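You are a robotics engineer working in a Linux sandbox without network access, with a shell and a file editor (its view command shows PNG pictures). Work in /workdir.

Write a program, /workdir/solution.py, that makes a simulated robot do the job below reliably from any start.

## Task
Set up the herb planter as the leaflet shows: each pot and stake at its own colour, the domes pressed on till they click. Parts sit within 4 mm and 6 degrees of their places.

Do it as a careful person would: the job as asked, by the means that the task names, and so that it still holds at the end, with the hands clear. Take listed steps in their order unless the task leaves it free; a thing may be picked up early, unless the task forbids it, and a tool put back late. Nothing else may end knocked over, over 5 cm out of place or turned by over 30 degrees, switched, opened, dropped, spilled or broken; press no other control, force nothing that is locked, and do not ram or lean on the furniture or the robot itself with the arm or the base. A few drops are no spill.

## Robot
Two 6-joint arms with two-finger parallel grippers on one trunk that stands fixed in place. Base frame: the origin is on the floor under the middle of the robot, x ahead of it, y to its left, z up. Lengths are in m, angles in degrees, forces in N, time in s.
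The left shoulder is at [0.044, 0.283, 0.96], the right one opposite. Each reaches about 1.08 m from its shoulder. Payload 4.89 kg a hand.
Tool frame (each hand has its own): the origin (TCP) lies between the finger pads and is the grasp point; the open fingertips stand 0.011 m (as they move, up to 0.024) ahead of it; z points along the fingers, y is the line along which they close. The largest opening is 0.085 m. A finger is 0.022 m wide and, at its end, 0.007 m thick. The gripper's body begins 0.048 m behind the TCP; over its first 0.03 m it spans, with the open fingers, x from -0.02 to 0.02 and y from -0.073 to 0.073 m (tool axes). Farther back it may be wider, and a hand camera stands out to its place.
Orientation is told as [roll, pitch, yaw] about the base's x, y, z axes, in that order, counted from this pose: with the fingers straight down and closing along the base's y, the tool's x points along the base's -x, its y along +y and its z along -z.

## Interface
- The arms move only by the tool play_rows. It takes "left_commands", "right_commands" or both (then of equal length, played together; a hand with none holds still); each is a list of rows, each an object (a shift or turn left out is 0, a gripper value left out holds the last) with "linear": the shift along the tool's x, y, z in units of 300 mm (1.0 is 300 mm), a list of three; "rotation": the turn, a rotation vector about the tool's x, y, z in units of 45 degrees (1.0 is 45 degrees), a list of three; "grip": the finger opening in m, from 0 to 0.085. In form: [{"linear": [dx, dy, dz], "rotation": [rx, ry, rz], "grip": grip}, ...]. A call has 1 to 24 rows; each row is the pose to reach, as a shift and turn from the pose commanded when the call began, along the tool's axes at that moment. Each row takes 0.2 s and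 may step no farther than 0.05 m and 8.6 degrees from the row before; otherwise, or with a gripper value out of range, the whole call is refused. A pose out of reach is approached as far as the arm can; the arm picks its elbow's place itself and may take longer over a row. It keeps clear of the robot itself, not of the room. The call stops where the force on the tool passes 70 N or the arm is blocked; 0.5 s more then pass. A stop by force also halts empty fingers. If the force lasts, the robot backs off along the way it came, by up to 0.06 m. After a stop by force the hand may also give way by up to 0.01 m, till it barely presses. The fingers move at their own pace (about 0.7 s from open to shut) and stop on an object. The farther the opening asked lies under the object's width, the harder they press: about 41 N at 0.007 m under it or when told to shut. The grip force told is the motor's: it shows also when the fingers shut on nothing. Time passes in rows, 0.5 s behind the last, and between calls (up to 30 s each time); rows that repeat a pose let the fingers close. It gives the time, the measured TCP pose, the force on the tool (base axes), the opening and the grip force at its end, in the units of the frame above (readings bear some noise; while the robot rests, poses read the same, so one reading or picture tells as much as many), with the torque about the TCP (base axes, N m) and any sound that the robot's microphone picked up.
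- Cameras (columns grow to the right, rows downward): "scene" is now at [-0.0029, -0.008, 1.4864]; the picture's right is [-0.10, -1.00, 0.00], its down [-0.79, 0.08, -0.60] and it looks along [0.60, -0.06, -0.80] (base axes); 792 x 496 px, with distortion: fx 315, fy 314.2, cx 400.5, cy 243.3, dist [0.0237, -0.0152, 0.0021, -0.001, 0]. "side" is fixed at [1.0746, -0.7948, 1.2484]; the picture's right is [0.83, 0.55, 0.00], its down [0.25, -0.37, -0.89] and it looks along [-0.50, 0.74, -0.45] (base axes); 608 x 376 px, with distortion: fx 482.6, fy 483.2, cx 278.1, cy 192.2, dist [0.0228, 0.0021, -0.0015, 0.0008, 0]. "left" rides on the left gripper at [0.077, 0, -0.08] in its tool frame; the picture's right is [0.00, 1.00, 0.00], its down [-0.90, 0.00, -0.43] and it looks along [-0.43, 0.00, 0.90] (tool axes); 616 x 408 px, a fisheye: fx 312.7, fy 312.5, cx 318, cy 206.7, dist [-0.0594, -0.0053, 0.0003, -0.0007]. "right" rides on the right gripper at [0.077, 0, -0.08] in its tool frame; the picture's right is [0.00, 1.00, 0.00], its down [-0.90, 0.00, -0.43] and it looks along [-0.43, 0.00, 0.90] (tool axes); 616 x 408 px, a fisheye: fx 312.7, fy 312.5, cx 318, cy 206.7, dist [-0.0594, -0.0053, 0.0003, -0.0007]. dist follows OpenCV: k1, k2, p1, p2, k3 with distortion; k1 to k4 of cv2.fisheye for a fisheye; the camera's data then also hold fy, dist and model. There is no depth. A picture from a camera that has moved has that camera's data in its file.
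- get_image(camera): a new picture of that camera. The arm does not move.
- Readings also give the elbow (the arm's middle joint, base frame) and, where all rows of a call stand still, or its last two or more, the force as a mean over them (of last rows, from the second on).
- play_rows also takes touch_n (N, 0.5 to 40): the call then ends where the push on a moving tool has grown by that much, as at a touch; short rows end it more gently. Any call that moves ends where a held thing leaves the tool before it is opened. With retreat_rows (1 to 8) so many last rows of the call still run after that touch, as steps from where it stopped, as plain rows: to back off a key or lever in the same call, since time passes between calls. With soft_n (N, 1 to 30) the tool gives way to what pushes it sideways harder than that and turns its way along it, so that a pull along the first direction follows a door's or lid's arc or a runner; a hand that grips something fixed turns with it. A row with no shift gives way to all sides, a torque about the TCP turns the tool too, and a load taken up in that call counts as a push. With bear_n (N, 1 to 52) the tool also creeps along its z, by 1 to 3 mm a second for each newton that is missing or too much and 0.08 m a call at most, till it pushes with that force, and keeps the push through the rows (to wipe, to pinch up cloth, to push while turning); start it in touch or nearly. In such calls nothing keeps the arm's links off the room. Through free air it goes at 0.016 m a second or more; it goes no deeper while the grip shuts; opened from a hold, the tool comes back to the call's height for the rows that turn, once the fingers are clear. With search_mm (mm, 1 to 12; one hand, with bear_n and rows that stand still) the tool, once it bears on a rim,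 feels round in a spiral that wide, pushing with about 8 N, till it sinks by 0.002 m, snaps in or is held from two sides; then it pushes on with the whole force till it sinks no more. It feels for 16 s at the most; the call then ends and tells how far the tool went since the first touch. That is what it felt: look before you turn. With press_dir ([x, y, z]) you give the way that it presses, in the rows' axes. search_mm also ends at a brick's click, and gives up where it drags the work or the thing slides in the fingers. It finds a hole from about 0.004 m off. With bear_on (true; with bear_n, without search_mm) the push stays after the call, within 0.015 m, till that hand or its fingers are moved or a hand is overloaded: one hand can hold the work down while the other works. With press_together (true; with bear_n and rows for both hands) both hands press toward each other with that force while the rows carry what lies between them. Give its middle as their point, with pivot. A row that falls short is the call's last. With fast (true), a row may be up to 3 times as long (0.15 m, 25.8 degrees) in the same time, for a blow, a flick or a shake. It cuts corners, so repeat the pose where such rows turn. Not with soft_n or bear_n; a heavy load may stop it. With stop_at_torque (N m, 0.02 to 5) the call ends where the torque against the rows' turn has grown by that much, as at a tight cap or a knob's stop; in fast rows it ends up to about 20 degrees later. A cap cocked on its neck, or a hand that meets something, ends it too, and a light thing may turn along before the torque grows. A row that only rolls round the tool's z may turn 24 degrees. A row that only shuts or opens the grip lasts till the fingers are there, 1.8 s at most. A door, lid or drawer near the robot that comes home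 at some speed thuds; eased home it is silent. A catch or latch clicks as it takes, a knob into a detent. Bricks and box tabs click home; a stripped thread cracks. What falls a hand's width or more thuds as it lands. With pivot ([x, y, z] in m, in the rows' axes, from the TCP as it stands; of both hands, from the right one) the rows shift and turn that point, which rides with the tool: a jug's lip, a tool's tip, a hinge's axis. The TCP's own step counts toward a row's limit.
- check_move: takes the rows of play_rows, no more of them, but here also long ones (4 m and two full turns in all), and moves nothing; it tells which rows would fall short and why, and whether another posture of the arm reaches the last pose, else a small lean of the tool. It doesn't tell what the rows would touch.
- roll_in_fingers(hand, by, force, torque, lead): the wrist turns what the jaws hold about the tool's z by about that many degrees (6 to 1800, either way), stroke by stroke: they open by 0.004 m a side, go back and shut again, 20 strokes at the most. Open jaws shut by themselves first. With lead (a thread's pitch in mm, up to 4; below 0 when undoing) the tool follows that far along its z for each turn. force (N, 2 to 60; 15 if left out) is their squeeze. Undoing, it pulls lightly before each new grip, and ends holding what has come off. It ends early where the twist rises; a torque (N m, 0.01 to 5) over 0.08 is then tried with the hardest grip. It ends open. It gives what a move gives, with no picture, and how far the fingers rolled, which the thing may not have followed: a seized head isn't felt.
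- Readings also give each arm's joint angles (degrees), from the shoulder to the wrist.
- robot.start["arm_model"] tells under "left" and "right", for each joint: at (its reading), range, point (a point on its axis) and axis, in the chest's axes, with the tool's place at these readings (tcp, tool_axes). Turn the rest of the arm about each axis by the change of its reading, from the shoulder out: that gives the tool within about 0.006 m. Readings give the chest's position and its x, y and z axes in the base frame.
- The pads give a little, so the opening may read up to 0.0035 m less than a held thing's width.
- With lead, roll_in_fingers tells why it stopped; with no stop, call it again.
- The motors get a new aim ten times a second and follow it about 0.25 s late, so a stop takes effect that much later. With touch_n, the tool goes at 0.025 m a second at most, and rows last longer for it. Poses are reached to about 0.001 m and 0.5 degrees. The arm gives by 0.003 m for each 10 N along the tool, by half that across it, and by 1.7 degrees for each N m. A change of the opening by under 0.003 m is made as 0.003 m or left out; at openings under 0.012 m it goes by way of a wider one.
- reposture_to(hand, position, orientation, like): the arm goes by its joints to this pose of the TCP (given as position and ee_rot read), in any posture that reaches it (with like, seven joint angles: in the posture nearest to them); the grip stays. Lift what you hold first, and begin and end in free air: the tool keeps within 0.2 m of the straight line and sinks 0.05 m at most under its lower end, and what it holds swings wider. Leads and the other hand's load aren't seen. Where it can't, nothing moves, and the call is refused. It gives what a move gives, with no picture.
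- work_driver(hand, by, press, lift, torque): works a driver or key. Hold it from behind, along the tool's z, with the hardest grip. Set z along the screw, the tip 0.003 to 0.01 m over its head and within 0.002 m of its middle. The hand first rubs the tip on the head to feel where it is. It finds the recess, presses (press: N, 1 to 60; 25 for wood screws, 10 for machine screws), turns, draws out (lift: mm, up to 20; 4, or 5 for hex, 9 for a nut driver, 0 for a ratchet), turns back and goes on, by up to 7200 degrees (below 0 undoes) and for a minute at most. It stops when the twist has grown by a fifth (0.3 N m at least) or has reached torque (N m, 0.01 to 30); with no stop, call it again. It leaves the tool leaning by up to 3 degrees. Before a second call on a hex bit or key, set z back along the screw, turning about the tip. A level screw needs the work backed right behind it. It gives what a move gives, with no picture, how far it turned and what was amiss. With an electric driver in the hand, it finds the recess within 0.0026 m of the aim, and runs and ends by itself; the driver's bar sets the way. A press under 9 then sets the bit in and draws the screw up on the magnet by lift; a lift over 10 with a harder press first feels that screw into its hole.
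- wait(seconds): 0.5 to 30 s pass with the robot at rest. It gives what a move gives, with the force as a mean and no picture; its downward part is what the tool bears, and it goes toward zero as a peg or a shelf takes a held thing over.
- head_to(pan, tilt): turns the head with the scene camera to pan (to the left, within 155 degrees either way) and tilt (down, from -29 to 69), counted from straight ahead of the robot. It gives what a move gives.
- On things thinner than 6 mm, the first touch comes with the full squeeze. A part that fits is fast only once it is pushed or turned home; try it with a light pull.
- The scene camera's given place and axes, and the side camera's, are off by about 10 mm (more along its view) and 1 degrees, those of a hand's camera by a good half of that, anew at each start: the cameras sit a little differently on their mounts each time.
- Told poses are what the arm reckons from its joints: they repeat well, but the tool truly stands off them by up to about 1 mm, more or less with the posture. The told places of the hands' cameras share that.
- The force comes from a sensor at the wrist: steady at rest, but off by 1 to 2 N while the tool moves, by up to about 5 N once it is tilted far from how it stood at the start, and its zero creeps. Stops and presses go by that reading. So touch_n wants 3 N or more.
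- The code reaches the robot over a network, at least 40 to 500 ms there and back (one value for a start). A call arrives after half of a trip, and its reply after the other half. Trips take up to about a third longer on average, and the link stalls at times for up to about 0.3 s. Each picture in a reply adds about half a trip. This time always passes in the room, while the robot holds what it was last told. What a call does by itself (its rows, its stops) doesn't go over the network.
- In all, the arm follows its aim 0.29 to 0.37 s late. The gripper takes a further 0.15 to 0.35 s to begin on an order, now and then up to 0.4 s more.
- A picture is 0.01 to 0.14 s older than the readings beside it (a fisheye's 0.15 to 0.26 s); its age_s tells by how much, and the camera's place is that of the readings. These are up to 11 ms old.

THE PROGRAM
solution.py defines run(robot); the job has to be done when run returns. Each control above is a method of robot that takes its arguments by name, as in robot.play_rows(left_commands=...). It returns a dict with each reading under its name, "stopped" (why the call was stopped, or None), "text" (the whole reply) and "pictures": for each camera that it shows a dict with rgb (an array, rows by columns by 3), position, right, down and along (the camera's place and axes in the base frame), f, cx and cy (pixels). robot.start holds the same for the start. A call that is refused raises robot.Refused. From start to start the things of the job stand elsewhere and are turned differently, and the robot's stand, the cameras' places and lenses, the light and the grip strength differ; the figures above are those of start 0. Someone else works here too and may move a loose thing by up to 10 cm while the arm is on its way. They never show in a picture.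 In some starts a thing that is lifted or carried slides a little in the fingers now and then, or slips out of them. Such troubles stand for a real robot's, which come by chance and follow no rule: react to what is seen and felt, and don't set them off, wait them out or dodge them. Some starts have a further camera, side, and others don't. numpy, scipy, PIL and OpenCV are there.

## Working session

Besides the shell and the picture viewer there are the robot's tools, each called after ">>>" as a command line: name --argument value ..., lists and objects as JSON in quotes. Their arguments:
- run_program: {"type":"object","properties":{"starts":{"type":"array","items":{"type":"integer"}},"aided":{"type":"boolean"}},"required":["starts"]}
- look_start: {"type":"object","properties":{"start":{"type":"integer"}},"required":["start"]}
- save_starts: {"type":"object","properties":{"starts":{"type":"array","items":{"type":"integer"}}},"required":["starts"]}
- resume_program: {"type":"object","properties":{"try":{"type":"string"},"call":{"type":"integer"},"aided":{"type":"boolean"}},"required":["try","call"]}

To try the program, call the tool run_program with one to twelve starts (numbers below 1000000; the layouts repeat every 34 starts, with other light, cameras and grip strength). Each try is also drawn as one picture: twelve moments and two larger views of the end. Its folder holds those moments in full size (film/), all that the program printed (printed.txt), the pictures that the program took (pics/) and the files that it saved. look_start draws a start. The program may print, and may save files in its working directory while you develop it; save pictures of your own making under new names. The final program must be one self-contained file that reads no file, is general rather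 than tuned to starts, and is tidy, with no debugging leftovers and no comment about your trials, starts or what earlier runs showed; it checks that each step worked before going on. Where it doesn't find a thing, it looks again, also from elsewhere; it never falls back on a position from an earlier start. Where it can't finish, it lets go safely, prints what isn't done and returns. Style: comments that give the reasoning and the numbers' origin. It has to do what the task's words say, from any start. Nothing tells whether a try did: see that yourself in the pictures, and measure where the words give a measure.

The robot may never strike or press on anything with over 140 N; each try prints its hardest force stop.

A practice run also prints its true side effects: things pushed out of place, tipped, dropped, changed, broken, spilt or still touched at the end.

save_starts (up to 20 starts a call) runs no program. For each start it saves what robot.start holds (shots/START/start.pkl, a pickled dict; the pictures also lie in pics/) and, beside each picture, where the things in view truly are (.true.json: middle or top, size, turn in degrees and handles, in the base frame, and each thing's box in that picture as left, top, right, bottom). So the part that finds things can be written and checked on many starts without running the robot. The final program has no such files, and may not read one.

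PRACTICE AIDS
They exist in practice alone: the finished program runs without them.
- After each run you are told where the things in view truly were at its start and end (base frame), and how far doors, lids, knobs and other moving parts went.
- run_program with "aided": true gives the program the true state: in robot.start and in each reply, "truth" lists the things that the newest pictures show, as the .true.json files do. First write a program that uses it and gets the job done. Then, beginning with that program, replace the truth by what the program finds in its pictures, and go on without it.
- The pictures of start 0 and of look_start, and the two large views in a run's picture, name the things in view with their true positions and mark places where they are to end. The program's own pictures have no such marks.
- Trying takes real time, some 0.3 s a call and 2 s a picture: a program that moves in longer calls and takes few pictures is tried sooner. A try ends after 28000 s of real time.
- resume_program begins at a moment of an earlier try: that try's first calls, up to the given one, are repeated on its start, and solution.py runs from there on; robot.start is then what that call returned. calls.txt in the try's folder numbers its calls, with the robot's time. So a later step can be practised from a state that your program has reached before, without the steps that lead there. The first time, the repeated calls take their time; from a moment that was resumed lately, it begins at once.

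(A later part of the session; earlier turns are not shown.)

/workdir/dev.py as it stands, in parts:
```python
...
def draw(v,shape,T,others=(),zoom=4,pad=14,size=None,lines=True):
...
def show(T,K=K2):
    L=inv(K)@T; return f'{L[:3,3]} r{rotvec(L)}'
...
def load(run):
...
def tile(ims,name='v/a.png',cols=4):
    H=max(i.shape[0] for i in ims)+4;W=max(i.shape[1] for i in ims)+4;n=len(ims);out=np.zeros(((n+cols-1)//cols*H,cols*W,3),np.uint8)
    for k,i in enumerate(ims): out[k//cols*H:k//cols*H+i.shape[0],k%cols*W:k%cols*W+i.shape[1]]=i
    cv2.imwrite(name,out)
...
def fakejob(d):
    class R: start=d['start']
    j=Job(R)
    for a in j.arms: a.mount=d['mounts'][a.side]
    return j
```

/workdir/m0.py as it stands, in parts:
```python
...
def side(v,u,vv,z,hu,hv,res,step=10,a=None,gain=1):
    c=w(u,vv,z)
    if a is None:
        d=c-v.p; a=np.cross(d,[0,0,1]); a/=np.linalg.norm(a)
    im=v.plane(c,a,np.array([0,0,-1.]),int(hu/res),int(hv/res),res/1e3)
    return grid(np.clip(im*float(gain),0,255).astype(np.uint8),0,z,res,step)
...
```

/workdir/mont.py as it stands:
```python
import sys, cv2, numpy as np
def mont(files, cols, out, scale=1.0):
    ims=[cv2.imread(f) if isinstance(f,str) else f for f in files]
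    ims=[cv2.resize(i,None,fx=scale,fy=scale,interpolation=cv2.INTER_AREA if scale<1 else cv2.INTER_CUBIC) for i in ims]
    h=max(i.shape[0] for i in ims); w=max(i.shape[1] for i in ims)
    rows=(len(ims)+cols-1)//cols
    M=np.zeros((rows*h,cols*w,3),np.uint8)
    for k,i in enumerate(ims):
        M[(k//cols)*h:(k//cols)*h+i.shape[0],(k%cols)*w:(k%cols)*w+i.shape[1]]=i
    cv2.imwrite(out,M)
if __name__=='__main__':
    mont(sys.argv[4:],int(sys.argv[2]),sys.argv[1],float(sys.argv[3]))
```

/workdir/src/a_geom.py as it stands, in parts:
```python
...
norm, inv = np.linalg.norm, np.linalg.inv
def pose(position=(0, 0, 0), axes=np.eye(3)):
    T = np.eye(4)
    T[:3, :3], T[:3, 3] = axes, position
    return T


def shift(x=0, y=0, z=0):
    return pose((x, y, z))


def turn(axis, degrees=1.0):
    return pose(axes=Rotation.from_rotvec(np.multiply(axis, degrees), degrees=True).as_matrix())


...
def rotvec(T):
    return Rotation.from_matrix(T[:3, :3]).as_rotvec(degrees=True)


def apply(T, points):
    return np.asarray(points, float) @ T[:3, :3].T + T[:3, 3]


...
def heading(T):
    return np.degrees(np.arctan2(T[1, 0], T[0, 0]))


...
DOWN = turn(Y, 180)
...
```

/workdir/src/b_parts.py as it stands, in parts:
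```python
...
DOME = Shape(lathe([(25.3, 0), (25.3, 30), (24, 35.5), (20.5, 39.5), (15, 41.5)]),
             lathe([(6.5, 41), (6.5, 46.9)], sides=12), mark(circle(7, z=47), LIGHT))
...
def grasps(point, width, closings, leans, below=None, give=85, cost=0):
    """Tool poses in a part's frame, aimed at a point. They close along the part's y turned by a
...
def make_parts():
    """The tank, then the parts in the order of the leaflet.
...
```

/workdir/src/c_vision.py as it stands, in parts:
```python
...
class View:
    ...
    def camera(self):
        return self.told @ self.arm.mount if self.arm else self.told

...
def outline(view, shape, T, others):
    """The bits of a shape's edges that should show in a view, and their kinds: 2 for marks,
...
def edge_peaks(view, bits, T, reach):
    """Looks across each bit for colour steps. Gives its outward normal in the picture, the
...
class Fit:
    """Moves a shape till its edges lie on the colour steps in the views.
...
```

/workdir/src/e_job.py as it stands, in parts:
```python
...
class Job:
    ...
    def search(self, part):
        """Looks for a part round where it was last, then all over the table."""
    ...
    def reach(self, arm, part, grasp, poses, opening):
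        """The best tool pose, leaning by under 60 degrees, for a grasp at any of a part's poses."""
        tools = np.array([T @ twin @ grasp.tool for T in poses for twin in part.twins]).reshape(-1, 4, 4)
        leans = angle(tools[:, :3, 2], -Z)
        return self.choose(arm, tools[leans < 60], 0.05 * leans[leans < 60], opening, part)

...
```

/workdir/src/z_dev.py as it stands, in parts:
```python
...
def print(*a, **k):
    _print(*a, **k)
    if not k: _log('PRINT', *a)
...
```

```bash
cd /workdir && cat > st2.py <<'EOF'
import re,glob,sys,collections,numpy as np
np.set_printoptions(precision=1,floatmode='fixed',suppress=True,linewidth=200)
D=collections.defaultdict(list)
for run in sys.argv[1:]:
  for f in sorted(glob.glob(f'runs/{run}_start*/log.txt')):
    for l in open(f):
        m=re.search(r'\] (hover2?|held|check|base|stock|found) (.*?) \[.*? sh(\S+) L(\d+) \[(.*?)\](.*)',l)
        if not m: continue
        kind=m[2].split()[0] if m[2].startswith('dome') else m[2].split()[-1]
        e=re.search(r'ERR\[(.*?)\]',m[6]); e=list(map(float,e[1].split())) if e else [0,0,0]
        what=m[1]+('N' if m[1]=='check' and len(m[5].split())>1 else '')
        D[what,kind].append([float(m[3]),int(m[4]),*e])
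for k in sorted(D):
    a=np.array(D[k]); ok=np.abs(a[:,2:]).max(1)<8; g=a[ok]
    if len(g): print(f'{k[0]:7}{k[1]:6} n{len(g):3} share min/5%/med {g[:,0].min():.2f} {np.percentile(g[:,0],5):.2f} {np.median(g[:,0]):.2f} L {g[:,1].min():.0f}/{np.median(g[:,1]):.0f} err',g[:,2:].mean(0),g[:,2:].std(0),'bad',np.sort(a[~ok,0])[::-1][:4]*100 if (~ok).any() else '')
EOF
python st2.py 019
```

```text
base   deck   n351 share min/5%/med 0.43 0.53 0.65 L 26/128 err [-0.2 -0.1 -0.1] [0.6 0.7 0.5] bad 
base   mast   n 34 share min/5%/med 0.00 0.00 0.00 L 0/0 err [0.5 0.6 0.5] [1.1 0.7 1.3] bad 
base   tank   n 44 share min/5%/med 0.49 0.52 0.62 L 27/115 err [0.0 0.0 0.0] [0.0 0.0 0.0] bad 
check  deck   n 27 share min/5%/med 0.73 0.73 0.80 L 39/58 err [ 0.3  0.1 -0.8] [1.0 0.6 0.6] bad 
check  dome   n 77 share min/5%/med 0.47 0.54 0.62 L 27/59 err [-0.7 -0.8  2.5] [0.7 1.0 1.1] bad 
check  gauge  n  9 share min/5%/med 0.55 0.57 0.66 L 14/17 err [ 0.3  0.1 -0.2] [0.4 0.5 0.7] bad 
check  lamp   n  6 share min/5%/med 0.61 0.62 0.69 L 85/88 err [-0.1  1.5 -1.0] [0.6 0.5 0.7] bad 
check  mast   n  9 share min/5%/med 0.66 0.66 0.69 L 58/58 err [-0.1  0.3  0.2] [0.7 0.5 1.3] bad 
check  pot    n 50 share min/5%/med 0.11 0.60 0.69 L 1/62 err [-0.1 -0.0 -0.1] [0.6 0.6 0.7] bad 
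check  stake  n 56 share min/5%/med 0.00 0.00 0.59 L 0/13 err [ 0.3  0.3 -0.1] [1.2 0.7 1.0] bad 
checkN deck   n 21 share min/5%/med 0.55 0.57 0.70 L 100/307 err [0.7 0.5 0.2] [1.0 1.3 1.1] bad 
checkN dome   n118 share min/5%/med 0.38 0.48 0.55 L 26/57 err [ 0.7  0.4 -0.2] [1.0 0.7 0.9] bad [27.0 26.0 26.0 26.0]
checkN gauge  n 10 share min/5%/med 0.48 0.51 0.60 L 18/24 err [-0.2  0.1 -1.1] [0.7 1.1 0.6] bad 
checkN lamp   n  6 share min/5%/med 0.58 0.58 0.59 L 446/454 err [ 0.3  1.1 -1.7] [0.4 0.6 0.4] bad 
checkN mast   n 31 share min/5%/med 0.49 0.51 0.60 L 37/102 err [0.8 0.5 0.4] [1.0 0.4 1.0] bad 
checkN pot    n126 share min/5%/med 0.00 0.00 0.29 L 0/2 err [ 0.6  0.1 -0.1] [0.9 0.8 1.2] bad [16.0  3.0  2.0  1.0]
checkN stake  n 77 share min/5%/med 0.00 0.00 0.56 L 0/16 err [ 0.8  0.1 -1.0] [0.9 0.8 0.9] bad 
found  dome   n 50 share min/5%/med 0.33 0.33 0.41 L 63/108 err [-0.0  0.3 -0.1] [0.7 0.8 0.7] bad [48.0 23.0]
found  gauge  n 12 share min/5%/med 0.39 0.41 0.55 L 51/56 err [-0.4 -0.1 -0.9] [0.7 0.6 0.5] bad 
found  lamp   n 21 share min/5%/med 0.47 0.49 0.58 L 235/276 err [ 0.1  0.3 -0.6] [0.8 0.7 0.9] bad [52.0 51.0 48.0 48.0]
found  mast   n 14 share min/5%/med 0.48 0.51 0.61 L 133/170 err [ 0.2  0.2 -0.7] [1.2 0.6 1.0] bad 
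found  pot    n 49 share min/5%/med 0.31 0.38 0.57 L 96/125 err [-0.4 -0.1  0.3] [0.5 0.5 0.6] bad 
found  stake  n 48 share min/5%/med 0.33 0.43 0.53 L 20/29 err [-0.5  0.0 -0.0] [0.8 0.6 0.7] bad 
found  tank   n 26 share min/5%/med 0.33 0.34 0.43 L 144/505 err [0.0 0.0 0.0] [0.0 0.0 0.0] bad 
held   deck   n 13 share min/5%/med 0.69 0.70 0.72 L 336/352 err [-0.1  0.0 -0.5] [0.5 0.5 0.4] bad 
held   dome   n 74 share min/5%/med 0.33 0.34 0.46 L 53/63 err [-0.6 -0.4  1.1] [0.7 0.8 1.4] bad 
held   gauge  n 10 share min/5%/med 0.51 0.52 0.57 L 24/32 err [-0.3 -0.0 -0.8] [0.5 0.6 0.8] bad 
held   lamp   n 17 share min/5%/med 0.53 0.54 0.60 L 56/113 err [-0.1  0.5 -0.3] [0.7 0.6 1.4] bad [11.0]
held   mast   n 10 share min/5%/med 0.58 0.59 0.64 L 46/46 err [-0.0  0.7  0.1] [0.5 0.5 0.8] bad 
held   pot    n 48 share min/5%/med 0.39 0.42 0.49 L 65/73 err [-0.4 -0.1  0.6] [0.5 0.4 0.7] bad 
held   stake  n 54 share min/5%/med 0.37 0.43 0.53 L 20/21 err [-0.2  0.2 -0.7] [0.5 0.8 0.9] bad 
hover  deck   n 12 share min/5%/med 0.71 0.71 0.73 L 399/422 err [-0.1  0.1 -0.6] [0.6 0.4 0.3] bad 
hover  dome   n 74 share min/5%/med 0.36 0.48 0.61 L 48/59 err [-1.0 -0.7  2.4] [0.7 0.9 1.3] bad [5.0]
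hover  gauge  n  9 share min/5%/med 0.47 0.48 0.54 L 20/23 err [-0.2  0.1 -0.9] [0.5 0.6 0.6] bad 
hover  lamp   n 17 share min/5%/med 0.52 0.54 0.57 L 87/135 err [-0.3  0.4  0.7] [1.4 0.9 1.5] bad 
hover  mast   n  9 share min/5%/med 0.41 0.44 0.52 L 74/74 err [-0.2  0.2 -1.2] [0.5 0.7 0.8] bad 
hover  pot    n 48 share min/5%/med 0.61 0.62 0.70 L 75/79 err [-0.2 -0.2  0.2] [0.6 0.4 0.4] bad [2.0]
hover  stake  n 36 share min/5%/med 0.50 0.52 0.59 L 12/13 err [-0.2  0.1 -0.5] [0.6 0.4 0.5] bad 
hover2 deck   n 12 share min/5%/med 0.58 0.64 0.71 L 1532/1590 err [-0.2  0.1 -0.6] [0.4 0.4 0.3] bad 
hover2 dome   n 74 share min/5%/med 0.35 0.37 0.50 L 94/146 err [-0.6 -0.2  1.5] [0.6 0.7 1.4] bad 
hover2 gauge  n  9 share min/5%/med 0.43 0.45 0.59 L 71/80 err [-0.4 -0.1 -0.6] [0.4 0.6 0.4] bad 
hover2 lamp   n 17 share min/5%/med 0.47 0.50 0.56 L 298/404 err [ 0.1  0.3 -0.6] [0.8 0.6 0.9] bad 
hover2 mast   n  9 share min/5%/med 0.43 0.46 0.57 L 225/236 err [-0.3 -0.0 -0.5] [0.5 0.6 0.6] bad 
hover2 pot    n 48 share min/5%/med 0.43 0.48 0.60 L 174/205 err [-0.3 -0.1  0.3] [0.5 0.4 0.6] bad 
hover2 stake  n 36 share min/5%/med 0.38 0.45 0.56 L 32/43 err [-0.2  0.1 -0.3] [0.6 0.5 0.6] bad 
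stock  gauge  n  7 share min/5%/med 0.48 0.49 0.58 L 33/65 err [ 0.3 -0.0 -1.1] [0.3 0.2 0.4] bad 
stock  lamp   n  6 share min/5%/med 0.47 0.47 0.51 L 208/334 err [ 0.1 -0.2 -1.5] [0.3 0.2 0.4] bad [52.0 50.0 49.0 49.0]
stock  mast   n  7 share min/5%/med 0.32 0.41 0.68 L 39/199 err [ 1.1 -0.2 -1.2] [1.2 0.4 1.0] bad 
stock  pot    n  2 share min/5%/med 0.53 0.54 0.59 L 164/194 err [-0.9  0.0 -0.2] [0.0 0.0 0.1] bad 
stock  stake  n 10 share min/5%/med 0.43 0.44 0.58 L 22/41 err [-0.3 -0.5 -0.4] [0.3 0.4 0.3] bad 
stock  tank   n 26 share min/5%/med 0.46 0.48 0.60 L 144/270 err [0.0 0.0 0.0] [0.0 0.0 0.0] bad 
```

```bash
cd /workdir && grep -v candidate runs/019_start29/log.txt | grep "mast\|held lamp" | head -24 | cut -c1-190;  grep -v candidate runs/019_start11/log.txt | grep "base mast\|check mast\|held lamp\|plan lamp" | head -12 | cut -c1-190; grep -h "base mast" runs/019_start{1,2,7,8,10,31}/log.txt | cut -c1-190
```

```text
[84 161s p24] found mast [295.0 129.0 766.7] t90.2 y179.4 q0.63 sh0.62 L175 [58 77 44]  ERR[0.3 0.0 0.4] t90 y-0
[243 487s p54] stock mast [295.6 130.1 766.7] t90.2 y179.3 q0.34 sh0.32 L39 [34]  ERR[0.3 0.5 0.4] t90 y-0
[348 696s p73] plan mast cost 16.7 right [295.5 180.6 780.0] r[ 35.0  35.0 -85.0] -> [  0.2 182.9 930.3] r[ 35.0 -35.0  84.0] 
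[353 712s p74] hover mast [295.3 129.7 765.7] t90.2 y179.5 q0.54 sh0.52 L74 [54]  ERR[-0.3 -0.0 -0.6] t90 y-0
[353 712s p74] hover2 mast [295.2 129.3 766.4] t90.2 y179.4 q0.59 sh0.59 L249 [51 60 76 42]  ERR[-0.3 -0.4  0.1] t90 y-0
[357 720s p74] gripped mast [295.9 180.8 779.9] r[ 36.0  35.0 -85.0] F [ 1.1 -1.2  0.3] op 22.1 
[361 730s p74] MOVED lamp mast [296.0 229.0 766.0] -> [  1.0 197.0 940.0] t0 y179
[361 730s p75] held mast [  0.3 197.0 840.9] t0.2 y-0.7 q0.70 sh0.65 L46 [69] slide[ 0.1 -0.0  0.1][-0.0 -0.1  0.1] s0.65/0.68 high None ERR[-0.1  0.3  0.9] t0 y179
[365 739s p75] peck mast [0.0 0.0] [ 0.3  0.9 -0.4] F [ 1.8 -1.0  1.1] op 22.1 
[368 742s p75] MOVED lamp mast [  1.0 197.0 940.0] -> [  1.0 197.0 881.0] t0 y180
[368 742s p76] check mast [  0.9 195.3 782.0] t0.4 y-0.5 q0.71 sh0.68 L58 [71] off[ 0.3 -0.0  0.2][-0.4  0.2  0.1] ERR[ 0.3 -0.5  1.0] t0 y180
[380 770s p78] held lamp [   2.0  197.4 1031.0] t0.5 y0.0 q0.60 sh0.58 L127 [59] slide[-0.4  0.2  0.0][ 0.2 -0.2 -0.4] s0.58/0.55 high None ERR[ 0.0 -0.1  0.2] t2 y-0
[380 770s p78] base mast [  0.9 195.3 782.0] t0.4 y-0.5 q0.00 sh0.00 L0 [0] d[ 0.0  0.0 -0.0][-0.0  0.0  0.0] ERR[ 0.3 -0.5  1.0] t0 y180
[380 770s p78] base mast [  0.9 195.3 782.0] t0.4 y-0.5 q0.00 sh0.00 L0 [0] d[ 0.0  0.0 -0.0][-0.0  0.0  0.0] ERR[ 0.3 -0.5  1.0] t0 y180
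[384 782s p78] PRINT the mast isn't where it was
[414 860s p86] check mast [  1.1 196.4 780.6] t0.3 y0.7 q0.59 sh0.58 L175 [61 61 62 48] off[-0.0 -0.1 -1.4][-0.3  0.0  0.7] ERR[ 0.4  0.4 -0.4] t0 y180
[424 905s p88] held lamp [   0.2  197.3 1029.3] t0.2 y0.7 q0.60 sh0.59 L127 [60] slide[-0.2  0.4 -0.1][-0.2 -0.4 -0.2] s0.59/0.56 high None ERR[ 0.2 -0.4  0.2] t2 y1
[424 905s p88] base mast [  1.1 196.4 780.6] t0.3 y0.7 q0.00 sh0.00 L0 [0] d[ 0.0 -0.0  0.0][ 0.0  0.0 -0.0] ERR[ 0.4  0.4 -0.4] t0 y180
[424 905s p88] base mast [  1.1 196.4 780.6] t0.3 y0.7 q0.00 sh0.00 L0 [0] d[ 0.0 -0.0  0.0][ 0.0  0.0 -0.0] ERR[ 0.4  0.4 -0.4] t0 y180
[428 916s p88] PRINT the mast isn't where it was
[442 948s p92] check mast [  2.0 197.3 782.6] t0.3 y-1.3 q0.69 sh0.67 L93 [73 66 65] off[ 0.2  0.4 -0.0][ 0.1  0.2 -1.2] ERR[1.7 1.0 1.6] t0 y180
[452 997s p94] held lamp [   3.2  196.1 1032.9] t0.6 y-1.0 q0.60 sh0.59 L127 [60] slide[ 1.0  0.1 -1.6][ 0.3 -0.5 -0.2] s0.59/0.52 high None ERR[0.0 0.4 0.6] t1 y-1
[452 997s p94] base mast [  2.0 197.3 782.6] t0.3 y-1.3 q0.00 sh0.00 L0 [0] d[ 0.0  0.0 -0.0][-0.0  0.0 -0.0] ERR[1.7 1.0 1.6] t0 y180
[452 997s p94] base mast [  2.0 197.3 782.6] t0.3 y-1.3 q0.00 sh0.00 L0 [0] d[ 0.0  0.0 -0.0][-0.0  0.0 -0.0] ERR[1.7 1.0 1.6] t0 y180
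[366 716s p74] check mast [  2.5 196.0 779.8] t0.3 y-0.3 q0.79 sh0.75 L58 [78] off[-0.0 -0.0 -0.4][-0.3 -0.1 -0.0] ERR[ 0.0  0.8 -1.2] t0 y180
[367 723s p74] plan lamp cost 19.2 left [-10.9 264.8 784.2] r[-11.0 -12.0 -84.0] -> [  2.3 193.6 984.2] r[ 11.0 -12.0  89.0] 
[379 752s p76] held lamp [   1.8  198.0 1028.0] t0.4 y-0.0 q0.65 sh0.63 L113 [64] slide[-0.5  0.1  0.5][-0.1 -0.2 -0.2] s0.63/0.59 high None ERR[-1.0  1.7 -3.2] t1 y-0
[379 752s p76] base mast [  2.5 196.0 779.8] t0.3 y-0.3 q0.00 sh0.00 L0 [0] d[-0.0  0.0  0.0][-0.0 -0.0  0.0] ERR[ 0.0  0.8 -1.2] t0 y180
[379 752s p76] base mast [  2.5 196.0 779.8] t0.3 y-0.3 q0.00 sh0.00 L0 [0] d[-0.0  0.0  0.0][-0.0 -0.0  0.0] ERR[ 0.0  0.8 -1.2] t0 y180
[439 877s p92] check mast [  2.1 195.9 780.5] t0.2 y0.2 q0.73 sh0.71 L123 [73 72 74 72] off[-0.4 -0.3  1.0][0.3 0.1 0.4] ERR[-0.3 -0.3 -0.5] t0 y180
[454 936s p96] check mast [  2.4 195.5 779.0] t0.2 y-0.6 q0.67 sh0.65 L146 [63 68 69 67] off[-0.5 -0.7 -0.2][-0.3 -0.0 -0.3] ERR[-0.0  0.2 -2.0] t0 y180
[456 953s p96] plan lamp cost 34.9 left [-10.3 263.7 782.9] r[-10.0 -10.0 -84.0] -> [  2.2 192.8 983.4] r[ 11.0 -12.0  89.0] 
[468 983s p98] held lamp [   2.0  197.3 1027.7] t0.1 y-0.3 q0.67 sh0.65 L113 [67] slide[-0.2  0.3  0.6][-0.1 -0.3 -0.2] s0.65/0.40 high None ERR[-1.0  1.1 -2.3] t0 y-0
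[468 983s p98] base mast [  2.4 195.5 779.0] t0.2 y-0.6 q0.00 sh0.00 L0 [0] d[0.0 0.0 0.0][ 0.0 -0.0 -0.0] ERR[-0.0  0.2 -2.0] t0 y180
[468 983s p98] base mast [  2.4 195.5 779.0] t0.2 y-0.6 q0.00 sh0.00 L0 [0] d[0.0 0.0 0.0][ 0.0 -0.0 -0.0] ERR[-0.0  0.2 -2.0] t0 y180
[503 1066s p106] check mast [  0.6 196.0 779.6] t0.3 y0.3 q0.53 sh0.52 L170 [62 40 44 63] off[-0.3 -0.4 -1.6][-0.2  0.1  0.3] ERR[-1.3  0.4 -1.4] t0 y180
[396 732s p75] base mast [  1.2 195.5 780.4] t0.7 y0.1 q0.54 sh0.51 L39 [54] d[ 0.1  0.1 -0.0][-0.1 -0.5 -0.1] ERR[-0.1  0.5 -0.6] t0 y180
[401 739s p76] base mast [  1.1 195.7 780.4] t0.3 y-0.1 q0.53 sh0.49 L38 [52] d[-0.1  0.2  0.0][ 0.0  0.4 -0.1] ERR[ 0.5  0.7 -0.6] t0 y180
[406 749s p77] base mast [  1.1 195.9 780.4] t0.8 y-0.1 q0.50 sh0.43 L18 [49] d[0.0 0.2 0.0][ 1.0 -0.2 -0.0] ERR[-0.5  1.2 -0.6] t1 y180
[369 781s p73] base mast [  0.6 195.5 784.4] t0.7 y-0.2 q0.44 sh0.41 L37 [43] d[0.1 0.4 0.0][ 0.7 -0.6 -0.1] ERR[-1.0 -1.1  3.4] t0 y180
[374 792s p74] base mast [  0.6 195.9 784.4] t1.3 y-0.2 q0.51 sh0.44 L20 [50] d[0.0 0.4 0.0][ 0.9 -0.1 -0.0] ERR[-0.5 -0.1  3.4] t1 y180
[382 684s p75] base mast [ -0.7 194.9 780.5] t0.6 y-0.3 q0.52 sh0.48 L38 [51] d[ 0.1  0.2 -0.1][-0.1 -0.2 -0.1] ERR[-0.1  0.2 -0.5] t0 y180
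[387 693s p76] base mast [ -0.7 195.2 780.5] t0.3 y-0.3 q0.49 sh0.42 L18 [49] d[0.0 0.2 0.0][ 0.8  0.0 -0.0] ERR[-0.0  1.8 -0.5] t1 y180
[501 904s p95] base mast [ -1.1 196.5 782.0] t0.4 y0.3 q0.64 sh0.59 L37 [63] d[ 0.1 -0.1 -0.0][ 0.4 -0.4  0.1] ERR[-2.0  0.5  1.0] t0 y180
[507 914s p96] base mast [ -1.1 196.5 782.0] t0.5 y0.3 q0.37 sh0.32 L21 [36] d[-0.0  0.0  0.0][0.3 0.0 0.0] ERR[-1.3  2.1  1.0] t1 y180
[507 914s p96] base mast [ -1.1 196.6 782.1] t1.3 y0.4 q0.45 sh0.40 L21 [45] d[0.1 0.1 0.0][1.1 0.0 0.1] ERR[-1.2  0.8  1.0] t1 y180
[364 800s p72] base mast [  0.6 196.2 780.7] t0.2 y0.3 q0.69 sh0.64 L37 [69] d[-0.0  0.1 -0.0][ 0.4 -0.0 -0.0] ERR[ 0.2 -0.2 -0.3] t0 y180
[371 814s p73] base mast [  0.6 196.5 780.7] t1.0 y0.2 q0.62 sh0.54 L18 [62] d[-0.0  0.3  0.0][ 1.1 -0.0 -0.0] ERR[-0.5  0.2 -0.3] t1 y180
[567 1182s p117] base mast [  0.3 196.5 780.2] t0.6 y0.5 q0.62 sh0.57 L38 [61] d[ 0.1 -0.3 -0.0][ 0.3 -0.3  0.3] ERR[ 0.5 -0.1 -0.8] t0 y180
[573 1194s p118] base mast [  0.3 196.8 780.2] t1.4 y0.5 q0.68 sh0.60 L22 [67] d[0.0 0.2 0.0][ 1.0 -0.0  0.0] ERR[ 0.4 -0.2 -0.8] t1 y180
```

```bash
cd /workdir && python - <<'EOF'
from dev import *
ims=[cv2.imread(f'runs/019_start{s}/s{i:03d}.png') for s,i in ((29,78),(11,76),(1,75),(0,80))]
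tile(ims,'v/a.png',2)
EOF
grep -h "plan lamp" runs/019_start{29,1}/log.txt | head -3;  grep -h "plan lamp\|peck lamp\|held lamp" runs/019_start{1,2,8,10,31}/log.txt | cut -c1-180
```

```text
[369 749s p76] plan lamp cost 13.4 left [-79.0 337.6 784.7] r[ 1.0 -1.0 85.0] -> [  1.1 196.8 984.3] r[-0.0  0.0 89.0] 
[414 860s p86] plan lamp cost 10.4 left [-80.3 336.7 785.4] r[ 1.0 -1.0 86.0] -> [  1.1 197.4 982.9] r[-0.0  0.0 91.0] 
[442 948s p92] plan lamp cost 10.4 left [-79.7 338.7 783.3] r[-1.0  0.0 86.0] -> [  2.8 197.8 984.9] r[ 0.0  0.0 89.0] 
[385 712s p73] plan lamp cost 8.8 left [ -3.7 319.1 790.2] r[  2.0 -15.0   0.0] -> [ -3.4 196.1 989.5] r[ -0.0 -15.0   0.0] 
[396 732s p75] held lamp [   3.3  196.2 1024.6] t0.9 y0.2 q0.70 sh0.67 L63 [70] slide[-0.6  0.3  5.7][-0.0 -0.8 -0.1] s0.33/0.67 high None ERR[ 1.5  1.0 -2.2] t1 y0
[399 737s p75] peck lamp [0.0 0.0] [ 0.6 -0.2 28.9] F [0.8 0.0 0.2] op 26.0 
[401 739s p76] held lamp [  -3.6  196.9 1014.7] t1.3 y0.6 q0.70 sh0.67 L63 [70] slide[ 2.4 -0.0 -2.6][-0.5 -0.7 -0.3] s0.67/0.66 high -2.1 ERR[-1.0  1.5 -0.5] t0 y0
[403 745s p76] peck lamp [0.0 0.0] [-0.1 -0.4  1.1] F [ 0.0 -0.6  0.3] op 26.0 
[358 757s p71] plan lamp cost 8.7 left [ -3.4 319.1 792.9] r[  2.0 -15.0  -0.0] -> [ -3.7 196.7 993.4] r[ -0.0 -15.0  -0.0] 
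[369 781s p73] held lamp [   0.6  195.8 1031.7] t0.8 y0.6 q0.62 sh0.59 L59 [61] slide[ 0.7 -0.1  1.0][ 0.1 -0.6 -0.6] s0.59/0.61 high None ERR[ 0.9  0.8 -0.1] t1 y-0
[371 787s p73] peck lamp [0.0 0.0] [ 0.6 -0.1 -2.0] F [0.8 0.0 1.9] op 26.0 
[490 883s p93] plan lamp cost 8.7 left [ -5.1 319.8 792.5] r[  2.0 -15.0  -0.0] -> [ -5.2 197.4 991.1] r[ -0.0 -15.0   0.0] 
[501 904s p95] held lamp [  -3.0  198.4 1030.3] t0.2 y-0.1 q0.63 sh0.60 L60 [62] slide[ 0.9 -0.0  1.3][-0.1 -0.1  0.3] s0.60/0.62 high None ERR[-1.3  0.8 -0.7] t1 y0
[504 911s p95] peck lamp [0.0 0.0] [-0.1 -0.1  0.3] F [ 1.3 -0.2  1.2] op 26.0 
[353 776s p70] plan lamp cost 8.6 left [ -4.7 318.9 791.6] r[  2.0 -15.0   0.0] -> [ -3.9 198.1 989.8] r[ -0.0 -15.0   0.0] 
[364 800s p72] held lamp [   1.3  197.5 1029.7] t0.7 y0.8 q0.71 sh0.67 L59 [70] slide[-0.2 -0.2 -0.0][-0.1 -0.1 -0.5] s0.67/0.66 high None ERR[-0.4  0.6  0.1] t2 y1
[366 807s p72] peck lamp [0.0 0.0] [0.5 0.5 1.6] F [0.6 0.4 0.1] op 26.0 
[556 1162s p115] plan lamp cost 8.9 left [ -4.7 318.6 789.8] r[  1.0 -15.0   0.0] -> [ -4.5 196.9 989.2] r[ -0.0 -15.0   0.0] 
[567 1182s p117] held lamp [  -0.0  196.4 1029.4] t0.1 y0.2 q0.67 sh0.64 L60 [66] slide[-0.1 -0.3 -0.4][0.2 0.1 0.0] s0.64/0.64 high None ERR[ 0.3 -0.1 -1.6] t1 y0
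[570 1189s p117] peck lamp [0.0 0.0] [0.3 1.1 1.1] F [-1.6  1.2  0.6] op 26.2 
```

View /workdir/v/a.png

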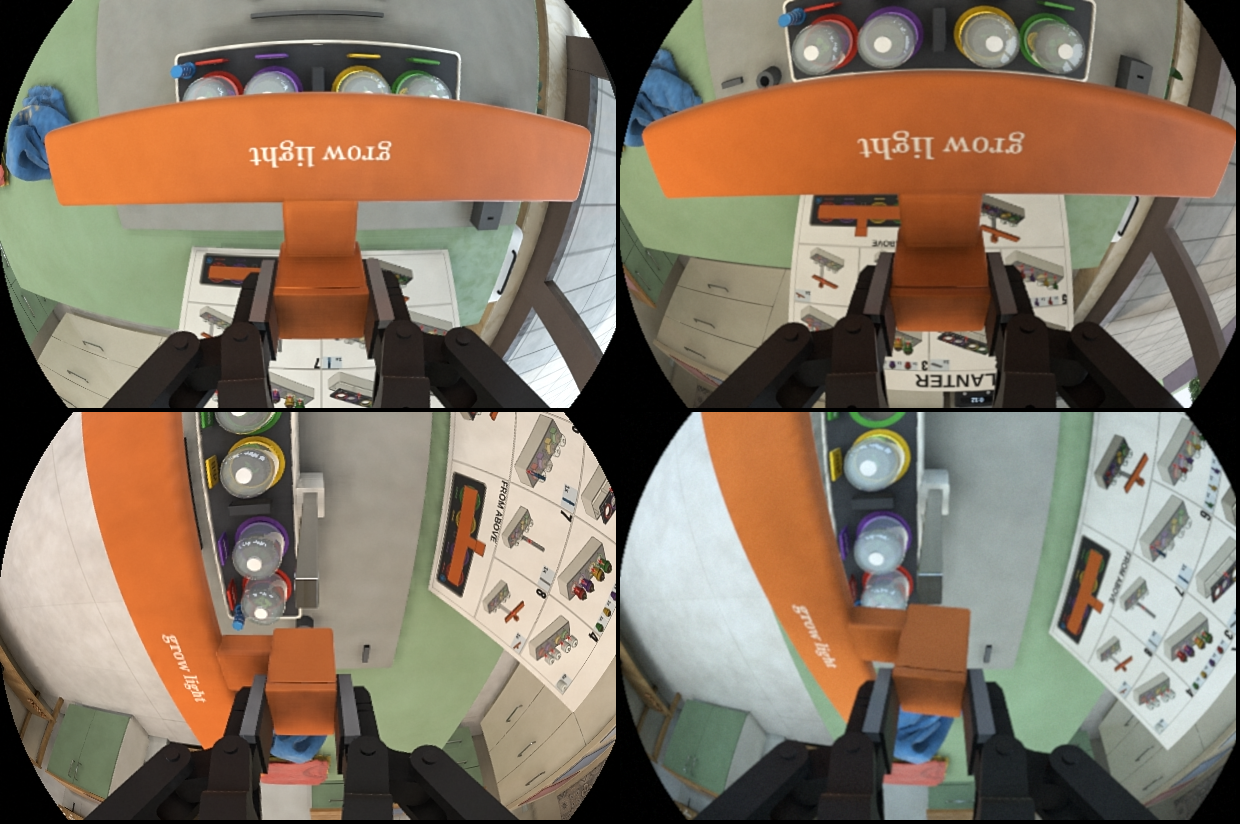

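```bash
cd /workdir && grep -v candidate runs/019_start0/log.txt | sed -n 263,277p | cut -c1-170;  grep -v candidate runs/019_start11/log.txt | grep "lamp" | tail -22 | head -12 | cut -c1-170; cat > t23.py <<'EOF'
from dev import *
import sys
for run in ('019_start0','019_start11'):
    d=load(run); j=fakejob(d); e=[e for e in d['events'] if e['what']=='trouble'][-3]; K=e['K']
    for p in j.parts: p.pose=e['poses'][p.name]
    j.kit=K@shift(0,132,816); j.board=e['board']; part=j.parts[-1]
    print(run,show(part.pose,K),show(part.goal,K))
    for g in part.grasps[:20]:
        print('  ',g.width,g.cost,rotvec(g.tool@inv(DOWN)).round(),[(a.side[0],round(j.reach(a,part,g,[part.pose],g.width+16)[0],1),round(j.reach(a,part,g,[part.goal],g.width+7)[0],1)) for a in j.arms])
EOF
python t23.py | sed 's/np.float64//g'
```

```text
[441 832s p84] check green pot [-105.4  139.5  780.3] t0.8 y-0.3 q0.02 sh0.01 L4 [0 0 0] off[ 0.4 -0.3 -0.2][-0.4  0.4  0.0] ERR[ 735.8 -854.9  789.3] t91 y206
[441 832s p84] check yellow pot [-43.2 139.1 781.2] t0.8 y-0.3 q0.62 sh0.40 L5 [66  0  0  0] off[-0.4 -0.3  0.6][-0.5 -0.3 -0.0] ERR[ 1.2 -0.1  0.2] t0 y-72
[441 832s p84] check purple pot [ 47.2 138.9 779.9] t0.6 y-0.3 q0.00 sh0.20 L2 [0 0] off[-0.0 -0.0 -0.6][-0.2 -0.3  0.0] ERR[ 1.7  0.6 -1.1] t0 y-34
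[441 832s p84] check red pot [110.5 138.6 780.2] t0.5 y-0.3 q0.54 sh0.35 L6 [0 0 0] off[ 0.2  0.1 -0.3][-0.1 -0.2  0.0] ERR[ 1.4  0.6 -0.8] t0 y-46
[441 832s p84] check dome for the green pot [-106.7  140.6  818.4] t0.4 y-0.4 q0.24 sh0.27 L59 [ 0 25 34] off[-1.0  0.5 -2.7][-0.1  0.0 -0.0] ERR[-62.2   1.0  -3.1] t0 y2
[441 832s p84] check dome for the yellow pot [-42.7 139.4 821.8] t1.4 y-0.3 q0.54 sh0.51 L86 [57 29 52] off[ 0.0 -0.3  0.7][-1.1 -0.3  0.0] ERR[1.7 0.2 0.3] t0 y224
[441 832s p84] check dome for the purple pot [ 47.4 139.1 820.0] t0.3 y-0.3 q0.63 sh0.49 L30 [57 58] off[ 0.1  0.0 -1.0][ 0.1 -0.2  0.0] ERR[ 2.0  0.6 -1.5] t0 y-57
[441 832s p84] check dome for the red pot [110.2 139.4 820.0] t0.3 y-0.3 q0.39 sh0.38 L26 [34 42] off[-0.1  0.7 -1.0][ 0.6 -0.1  0.0] ERR[ 1.2  1.0 -1.5] t0 y-15
[441 832s p84] check green stake [-105.9   98.9  785.8] t0.4 y-0.4 q0.66 sh0.44 L6 [ 0  0 69] off[ 0.1  0.0 -0.9][ 0.0  0.3 -0.1] ERR[ 1.2 -0.0 -1.2] t0 y-0
[441 832s p84] check yellow stake [-42.9  98.5 785.9] t0.3 y-0.3 q0.73 sh0.57 L11 [76 70  0] off[ 0.1 -0.0 -0.9][0.0 0.2 0.0] ERR[ 1.9 -0.1 -1.1] t0 y-0
[441 832s p84] check purple stake [ 46.9  97.9 786.4] t0.3 y-0.3 q0.25 sh0.19 L9 [25  0] off[-0.1 -0.0 -0.3][-0.0  0.1  0.0] ERR[ 1.8  0.5 -0.6] t0 y-0
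[441 832s p84] check red stake [110.0  97.6 786.2] t0.3 y-0.3 q0.59 sh0.33 L4 [ 0 58] off[-0.0  0.0 -0.5][-0.0 -0.0  0.0] ERR[ 1.9  1.2 -0.8] t0 y-0
[441 832s p84] check mast [  2.8 194.4 781.4] t0.4 y-1.6 q0.50 sh0.49 L130 [38 65 53 40] off[-0.3  0.2  0.7][-0.0  0.4 -1.4] ERR[1.8 0.3 0.4] t0 y180
[441 832s p84] found lamp [  4.4 317.8 775.6] t167.5 y-179.6 q0.51 sh0.51 L503 [53 49 53 48]  ERR[  2.4   2.7 -15.6] t0 y-0
[441 832s p84] PRINT no grasp reaches the lamp
[503 1066s p106] trouble lamp
[520 1134s p110] stock lamp [-13.4 263.5 776.1] t167.2 y5.8 q0.52 sh0.52 L502 [57 46 48 56]  ERR[ -3.5  -2.4 -15.3] t0 y186
[520 1134s p110] found lamp [-13.4 263.5 776.1] t167.2 y5.8 q0.52 sh0.52 L502 [57 46 48 56]  ERR[ -3.5  -2.4 -15.3] t0 y186
[520 1134s p110] PRINT no grasp reaches the lamp
[520 1134s p110] trouble lamp
[537 1173s p114] stock lamp [-11.5 261.3 759.5] t178.7 y5.9 q0.49 sh0.48 L496 [40 42 53 58]  ERR[ -2.1   0.3 -24.9] t0 y186
[537 1173s p114] found lamp [-11.5 261.3 759.5] t178.7 y5.9 q0.49 sh0.48 L496 [40 42 53 58]  ERR[ -2.1   0.3 -24.9] t0 y186
[537 1173s p114] PRINT no grasp reaches the lamp
[537 1173s p114] trouble lamp
[553 1210s p118] stock lamp [-11.6 261.3 759.3] t178.7 y5.9 q0.50 sh0.50 L495 [53 58 41 46]  ERR[ -2.2   0.3 -25.0] t0 y186
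[553 1210s p118] PRINT no grasp reaches the lamp
[553 1210s p118] trouble lamp
019_start0 [  2.36 320.36 760.16] r[ -0.79 179.88  -2.46] [  4.14 194.19 949.73] r[ 0.11  0.5  -1.76]
   26 6.0 [  0. -30.   0.] [('l', inf, (1.9)), ('r', inf, (3.0))]
   26 6.0 [ 47.  -0. 174.] [('l', inf, inf), ('r', inf, (4.0))]
   26 3.0 [  0. -15.   0.] [('l', inf, (1.2)), ('r', inf, (2.2))]
   26 3.0 [ 23.  -0. 178.] [('l', inf, inf), ('r', inf, (3.1))]
   26 0.0 [0. 0. 0.] [('l', inf, (0.4)), ('r', inf, (1.4))]
   26 0.0 [  0.   0. 180.] [('l', inf, (3.2)), ('r', inf, (2.3))]
   26 3.0 [ 0. 15.  0.] [('l', inf, inf), ('r', inf, (2.0))]
   26 3.0 [-23.   0. 178.] [('l', inf, (3.9)), ('r', inf, (2.9))]
   26 6.0 [ 0. 30.  0.] [('l', inf, inf), ('r', inf, (2.6))]
   26 6.0 [-47.   0. 174.] [('l', inf, (4.6)), ('r', inf, (3.5))]
   34 14.0 [ 24. -24.  88.] [('l', inf, (3.0)), ('r', inf, (2.0))]
   34 14.0 [-24. -24. -88.] [('l', inf, (4.0)), ('r', inf, inf)]
   34 11.0 [ 12. -12.  89.] [('l', inf, (2.2)), ('r', inf, (1.2))]
   34 11.0 [-12. -12. -89.] [('l', inf, (3.1)), ('r', inf, (4.0))]
   34 8.0 [ 0.  0. 90.] [('l', inf, (1.4)), ('r', inf, (0.5))]
   34 8.0 [ -0.  -0. -90.] [('l', inf, (2.2)), ('r', inf, (3.2))]
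   34 11.0 [-12.  12.  89.] [('l', inf, (2.0)), ('r', inf, (1.1))]
   34 11.0 [ 12.  12. -89.] [('l', inf, (2.9)), ('r', inf, (3.9))]
   34 14.0 [-24.  24.  88.] [('l', inf, (2.6)), ('r', inf, inf)]
   34 14.0 [ 24.  24. -88.] [('l', inf, (3.6)), ('r', inf, (4.6))]
019_start11 [-11.48 261.33 759.45] r[-178.53   -9.13    0.48] [  2.58 195.95 950.82] r[ 0.05  0.39 -0.09]
   26 6.0 [  0. -30.   0.] [('l', inf, (2.0)), ('r', inf, (3.0))]
   26 6.0 [ 47.  -0. 174.] [('l', inf, inf), ('r', inf, inf)]
   26 3.0 [  0. -15.   0.] [('l', inf, (1.3)), ('r', inf, (2.4))]
   26 3.0 [ 23.  -0. 178.] [('l', inf, inf), ('r', inf, inf)]
   26 0.0 [0. 0. 0.] [('l', inf, (0.5)), ('r', inf, (2.8))]
   26 0.0 [  0.   0. 180.] [('l', inf, (3.1)), ('r', inf, (3.6))]
   26 3.0 [ 0. 15.  0.] [('l', inf, inf), ('r', inf, inf)]
   26 3.0 [-23.   0. 178.] [('l', inf, (3.8)), ('r', inf, (3.1))]
   26 6.0 [ 0. 30.  0.] [('l', inf, inf), ('r', inf, inf)]
   26 6.0 [-47.   0. 174.] [('l', inf, (4.5)), ('r', inf, (3.5))]
   34 14.0 [ 24. -24.  88.] [('l', inf, (2.9)), ('r', inf, (1.9))]
   34 14.0 [-24. -24. -88.] [('l', inf, (5.4)), ('r', inf, inf)]
   34 11.0 [ 12. -12.  89.] [('l', inf, (2.1)), ('r', inf, (1.2))]
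   34 11.0 [-12. -12. -89.] [('l', inf, (3.2)), ('r', inf, inf)]
   34 8.0 [ 0.  0. 90.] [('l', inf, (1.3)), ('r', inf, (1.7))]
   34 8.0 [ -0.  -0. -90.] [('l', inf, (2.3)), ('r', inf, (4.5))]
   34 11.0 [-12.  12.  89.] [('l', inf, (1.9)), ('r', inf, inf)]
   34 11.0 [ 12.  12. -89.] [('l', inf, (3.0)), ('r', inf, (3.9))]
   34 14.0 [-24.  24.  88.] [('l', inf, (3.9)), ('r', inf, inf)]
   34 14.0 [ 24.  24. -88.] [('l', inf, (3.7)), ('r', inf, (4.7))]
```

```bash
cd /workdir && grep "^\[441 .*candidate lamp" runs/019_start0/log.txt | cut -c30-170 | head -24; grep "candidate dome\|found dome\|PRINT" runs/019_start31/log.txt | awk '/found|PRINT/' | cut -c1-170
```

```text
 [  2.5 320.3 749.3] t0.7 y0.4 q0.50 sh0.49 L505 [52 53 58 34] score 0.49 ERR[ 0.6  1.0 -1.3] t0 y-0
 [ 60.6 320.1 746.5] t3.3 y0.5 q0.29 sh0.28 L473 [29 29 35 19] score 0.28 ERR[58.6  1.6 -2.8] t0 y-0
 [-45.5 319.3 746.3] t3.4 y0.4 q0.31 sh0.31 L474 [22 33 33 32] score 0.31 ERR[-47.5   0.8  -2.9] t0 y-0
 [ 56.7 208.9 753.2] t3.4 y-179.4 q0.29 sh0.29 L474 [30 29 20 35] score 0.29 ERR[ 54.1 -48.0   0.3] t0 y-0
 [-113.4  276.8  756.6] t10.4 y46.6 q0.03 sh0.03 L396 [6 2 1 2] score 0.03 ERR[-91.3 -34.8  -0.2] t0 y-0
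 [176.6 237.6 748.4] t3.0 y-162.8 q0.02 sh0.02 L380 [1 2 2 2] score 0.02 ERR[165.4 -22.6  -1.1] t0 y-0
 [  2.5 320.3 749.3] t0.7 y0.4 q0.50 sh0.49 L505 [58 52 53 34] score 0.49 ERR[ 0.6  1.0 -1.3] t0 y-0
 [  2.2 320.2 758.6] t177.3 y-179.5 q0.46 sh0.45 L500 [57 54 44 25] score 0.45 ERR[  0.4  -0.1 -24.9] t0 y-0
 [  2.5 320.3 749.3] t0.7 y0.4 q0.50 sh0.49 L505 [53 52 58 34] score 0.49 ERR[ 0.6  1.0 -1.3] t0 y-0
 [  2.5 320.3 749.3] t0.7 y0.4 q0.50 sh0.49 L505 [58 34 52 53] score 0.49 ERR[ 0.6  1.0 -1.3] t0 y-0
 [  4.0 209.8 766.5] t16.6 y-179.6 q0.51 sh0.50 L462 [49 54 49 48] score 0.50 ERR[  1.6 -44.5   6.0] t0 y-0
 [  4.4 317.8 775.6] t167.5 y-179.6 q0.51 sh0.51 L503 [53 49 53 48] score 0.51 ERR[  2.4   2.7 -15.6] t0 y-0
 [  3.3 208.1 751.6] t3.1 y-179.5 q0.43 sh0.43 L453 [32 27 55 57] score 0.43 ERR[  0.8 -48.9  -1.1] t0 y-0
 [-29.1 209.0 765.5] t176.3 y0.4 q0.34 sh0.34 L458 [25 39 36 34] score 0.34 ERR[-31.5 -50.0 -21.5] t0 y-0
 [-25.5 320.2 748.8] t0.2 y0.4 q0.32 sh0.32 L489 [28 29 42 27] score 0.32 ERR[-27.4   0.7  -2.1] t0 y-0
 [ 35.1 208.7 753.5] t3.7 y-179.5 q0.33 sh0.33 L472 [36 23 32 40] score 0.33 ERR[ 32.6 -48.1   0.5] t0 y-0
 [  2.5 320.3 749.3] t0.7 y0.4 q0.50 sh0.49 L505 [34 53 58 52] score 0.49 ERR[ 0.6  1.0 -1.3] t0 y-0
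 [ 25.5 208.6 753.3] t3.5 y-179.5 q0.34 sh0.34 L473 [38 23 33 40] score 0.34 ERR[ 23.0 -48.2   0.4] t0 y-0
 [  4.0 209.8 766.3] t16.3 y-179.6 q0.51 sh0.50 L460 [49 54 50 48] score 0.50 ERR[  1.6 -44.6   5.9] t0 y-0
 [-45.0 316.8 777.8] t165.5 y-179.6 q0.39 sh0.39 L474 [45 36 40 36] score 0.39 ERR[-47.0   2.5 -14.4] t0 y-0
 [ 42.6 212.6 738.4] t14.5 y-179.6 q0.41 sh0.41 L467 [38 44 39 43] score 0.41 ERR[ 40.3 -50.5  -5.5] t0 y-0
 [  2.5 320.3 749.3] t0.7 y0.4 q0.50 sh0.49 L505 [58 52 53 34] score 0.49 ERR[ 0.6  1.0 -1.3] t0 y-0
 [  4.0 194.2 950.4] t0.4 y-1.6 q0.00 sh0.00 L0 [] score 0.00 ERR[   1.1 -125.4  199.3] t0 y-0
[86 156s p24] found dome for the green pot [266.8 -50.7 750.2] t0.9 y45.7 q0.59 sh0.53 L100 [62 56 55]  ERR[ 1.3 -0.4 -0.3] t0 y-36
[86 156s p24] found dome for the yellow pot [378.7 -67.8 739.9] t0.3 y46.9 q0.57 sh0.49 L84 [60 47 61]  ERR[0.7 0.5 0.4] t0 y-67
[86 156s p24] found dome for the purple pot [233.4  83.2 750.6] t1.1 y43.5 q0.46 sh0.37 L116 [49 42 45]  ERR[0.6 0.0 0.0] t0 y-10
[86 156s p24] found dome for the red pot [ 91.3 293.0 751.8] t8.5 y45.3 q0.28 sh0.23 L86 [25 27 30]  ERR[-141.1  213.4    1.0] t0 y-10
[283 563s p65] PRINT the dome for the red pot isn't to be seen
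[337 710s p81] found dome for the red pot [431.5  75.3 752.0] t5.1 y18.5 q0.29 sh0.48 L106 [27 22 38]  ERR[ 1.2 -0.3 12.4] t180 y143
[353 777s p85] found dome for the red pot [428.8  74.5 785.6] t179.7 y107.4 q0.71 sh0.70 L147 [69 82 68 65]  ERR[ 0.5 -0.9 -0.9] t180 y143
[379 838s p90] found dome for the red pot [-230.8   15.8  774.5] t89.6 y-134.8 q0.40 sh0.44 L160 [55 32 39 38]  ERR[ 0.4 -0.1 -1.3] t90 y-135
[587 1225s p122] PRINT The planter is set up.
```

```bash
cd /workdir && cat > t24.py <<'EOF'
from dev import *
import sys
# residuals of dome edges at the true pose (xy refined), by height and kind
rows=[];ims=[]
for run in ['019_start%d'%s for s in (1,2,7,8,10,11,29,31)]:
    d=load(run)
    for e in d['events']:
        if e['what'] in('hover','check','held') and e['part'].startswith('dome') and len(e['views'])==1 and e['share']>0.4:
            tr=d['shots'][e['views'][0]]['truth']; v=d['v'][e['views'][0]]
            c=apply(e['pose'],DOME.centre); x=min([t for t in tr if 'dome' in t['name']],key=lambda t:norm(np.multiply(t['centre'],1e3)-c))
            if x['tilt']>1: continue
            T=pose(np.multiply(x['centre'],1e3))@turn(Z,heading(e['pose']))@shift(*-DOME.centre)
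            oth=[(p.shape,e['poses'][p.name]) for p in make_parts() if p.name!=e['part'] and e['poses'][p.name] is not None]
            f=Fit([v],DOME,T,(1,1,0.01,0,0,0),others=oth,toned=False)
            b,k=outline(v,DOME,f.pose,oth); b[:,4]=0
            n,off,st,sz=edge_peaks(v,b,f.pose,3)
            dist=norm(apply(f.pose,b[:,0])-v.camera[:3,3],axis=1)
            for bb,kk,o,s,ds in zip(b,k,off[:,0],st[:,0],dist):
                if s>0.3: rows.append((('hover','check','held').index(e['what']),round(bb[0,2]),round(norm(bb[0,:2])),kk,o*ds/312,s))
            if len(ims)<12 and (len(rows)%3==0): ims.append(draw(v,DOME,f.pose,oth,size=300))
R=np.array(rows)
for key in sorted(set(map(tuple,R[:,1:4]))):
    out=''
    for w in range(3):
        g=R[(R[:,1:4]==key).all(1)&(R[:,0]==w)]
        out+=f' | n{len(g):4} {np.median(g[:,4]):+.2f} iqr {np.subtract(*np.percentile(g[:,4],[75,25])):.2f} s{g[:,5].mean():.2f}' if len(g)>8 else ' | '+' '*26
    if 'n' in out: print('z,r,kind',np.array(key,int),out)
tile(ims,'v/a.png',4)
EOF
python t24.py
```

```text
z,r,kind [ 0 25  1]  | n 400 +0.26 iqr 0.17 s0.71 | n 251 +0.08 iqr 0.23 s0.90 | n 308 -0.02 iqr 0.29 s0.88
z,r,kind [ 3 25  1]  | n  68 +0.24 iqr 0.20 s0.79 | n  87 +0.13 iqr 0.49 s0.85 | n  44 -0.21 iqr 0.66 s0.83
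z,r,kind [ 9 25  1]  | n  68 +0.26 iqr 0.19 s0.77 | n  86 -0.05 iqr 0.68 s0.85 | n  44 -0.17 iqr 0.48 s0.84
z,r,kind [15 25  1]  | n  68 +0.26 iqr 0.22 s0.75 | n  87 -0.13 iqr 1.33 s0.87 | n  39 -0.10 iqr 1.01 s0.86
z,r,kind [21 25  1]  | n  67 +0.31 iqr 0.29 s0.72 | n  88 +0.17 iqr 1.07 s0.88 | n  38 -0.94 iqr 0.60 s0.87
z,r,kind [27 25  1]  | n  65 +0.34 iqr 0.33 s0.71 | n  87 +0.29 iqr 0.55 s0.89 | n  19 -0.90 iqr 0.59 s0.82
z,r,kind [30 25  1]  | n 168 +0.40 iqr 0.32 s0.65 | n 212 +0.41 iqr 0.38 s0.88 |                           
z,r,kind [33 25  1]  | n  60 +0.54 iqr 0.73 s0.62 | n  88 +0.57 iqr 0.49 s0.85 |                           
z,r,kind [36 24  1]  | n 560 +0.50 iqr 0.67 s0.65 | n 658 +0.65 iqr 1.24 s0.80 | n 148 +0.45 iqr 0.92 s0.78
z,r,kind [38 22  1]  |                            | n  12 +1.07 iqr 0.69 s0.87 | n  40 +0.77 iqr 0.57 s0.72
z,r,kind [40 20  1]  |                            | n  62 +0.79 iqr 1.15 s0.86 | n 225 +0.40 iqr 1.85 s0.70
z,r,kind [44  7  0]  | n  67 +0.32 iqr 0.23 s0.75 | n  86 +0.24 iqr 0.35 s0.74 | n  43 +0.21 iqr 0.33 s0.77
z,r,kind [47  6  0]  | n 399 +0.55 iqr 0.18 s0.75 | n 495 +0.53 iqr 0.20 s0.76 | n 239 +0.41 iqr 0.35 s0.71
z,r,kind [47  6  1]  |                            | n  16 -0.89 iqr 0.72 s0.87 |                           
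z,r,kind [47  7  2]  | n1210 +0.05 iqr 0.18 s0.76 | n1559 +0.03 iqr 0.19 s0.77 | n 761 -0.01 iqr 0.42 s0.72
```

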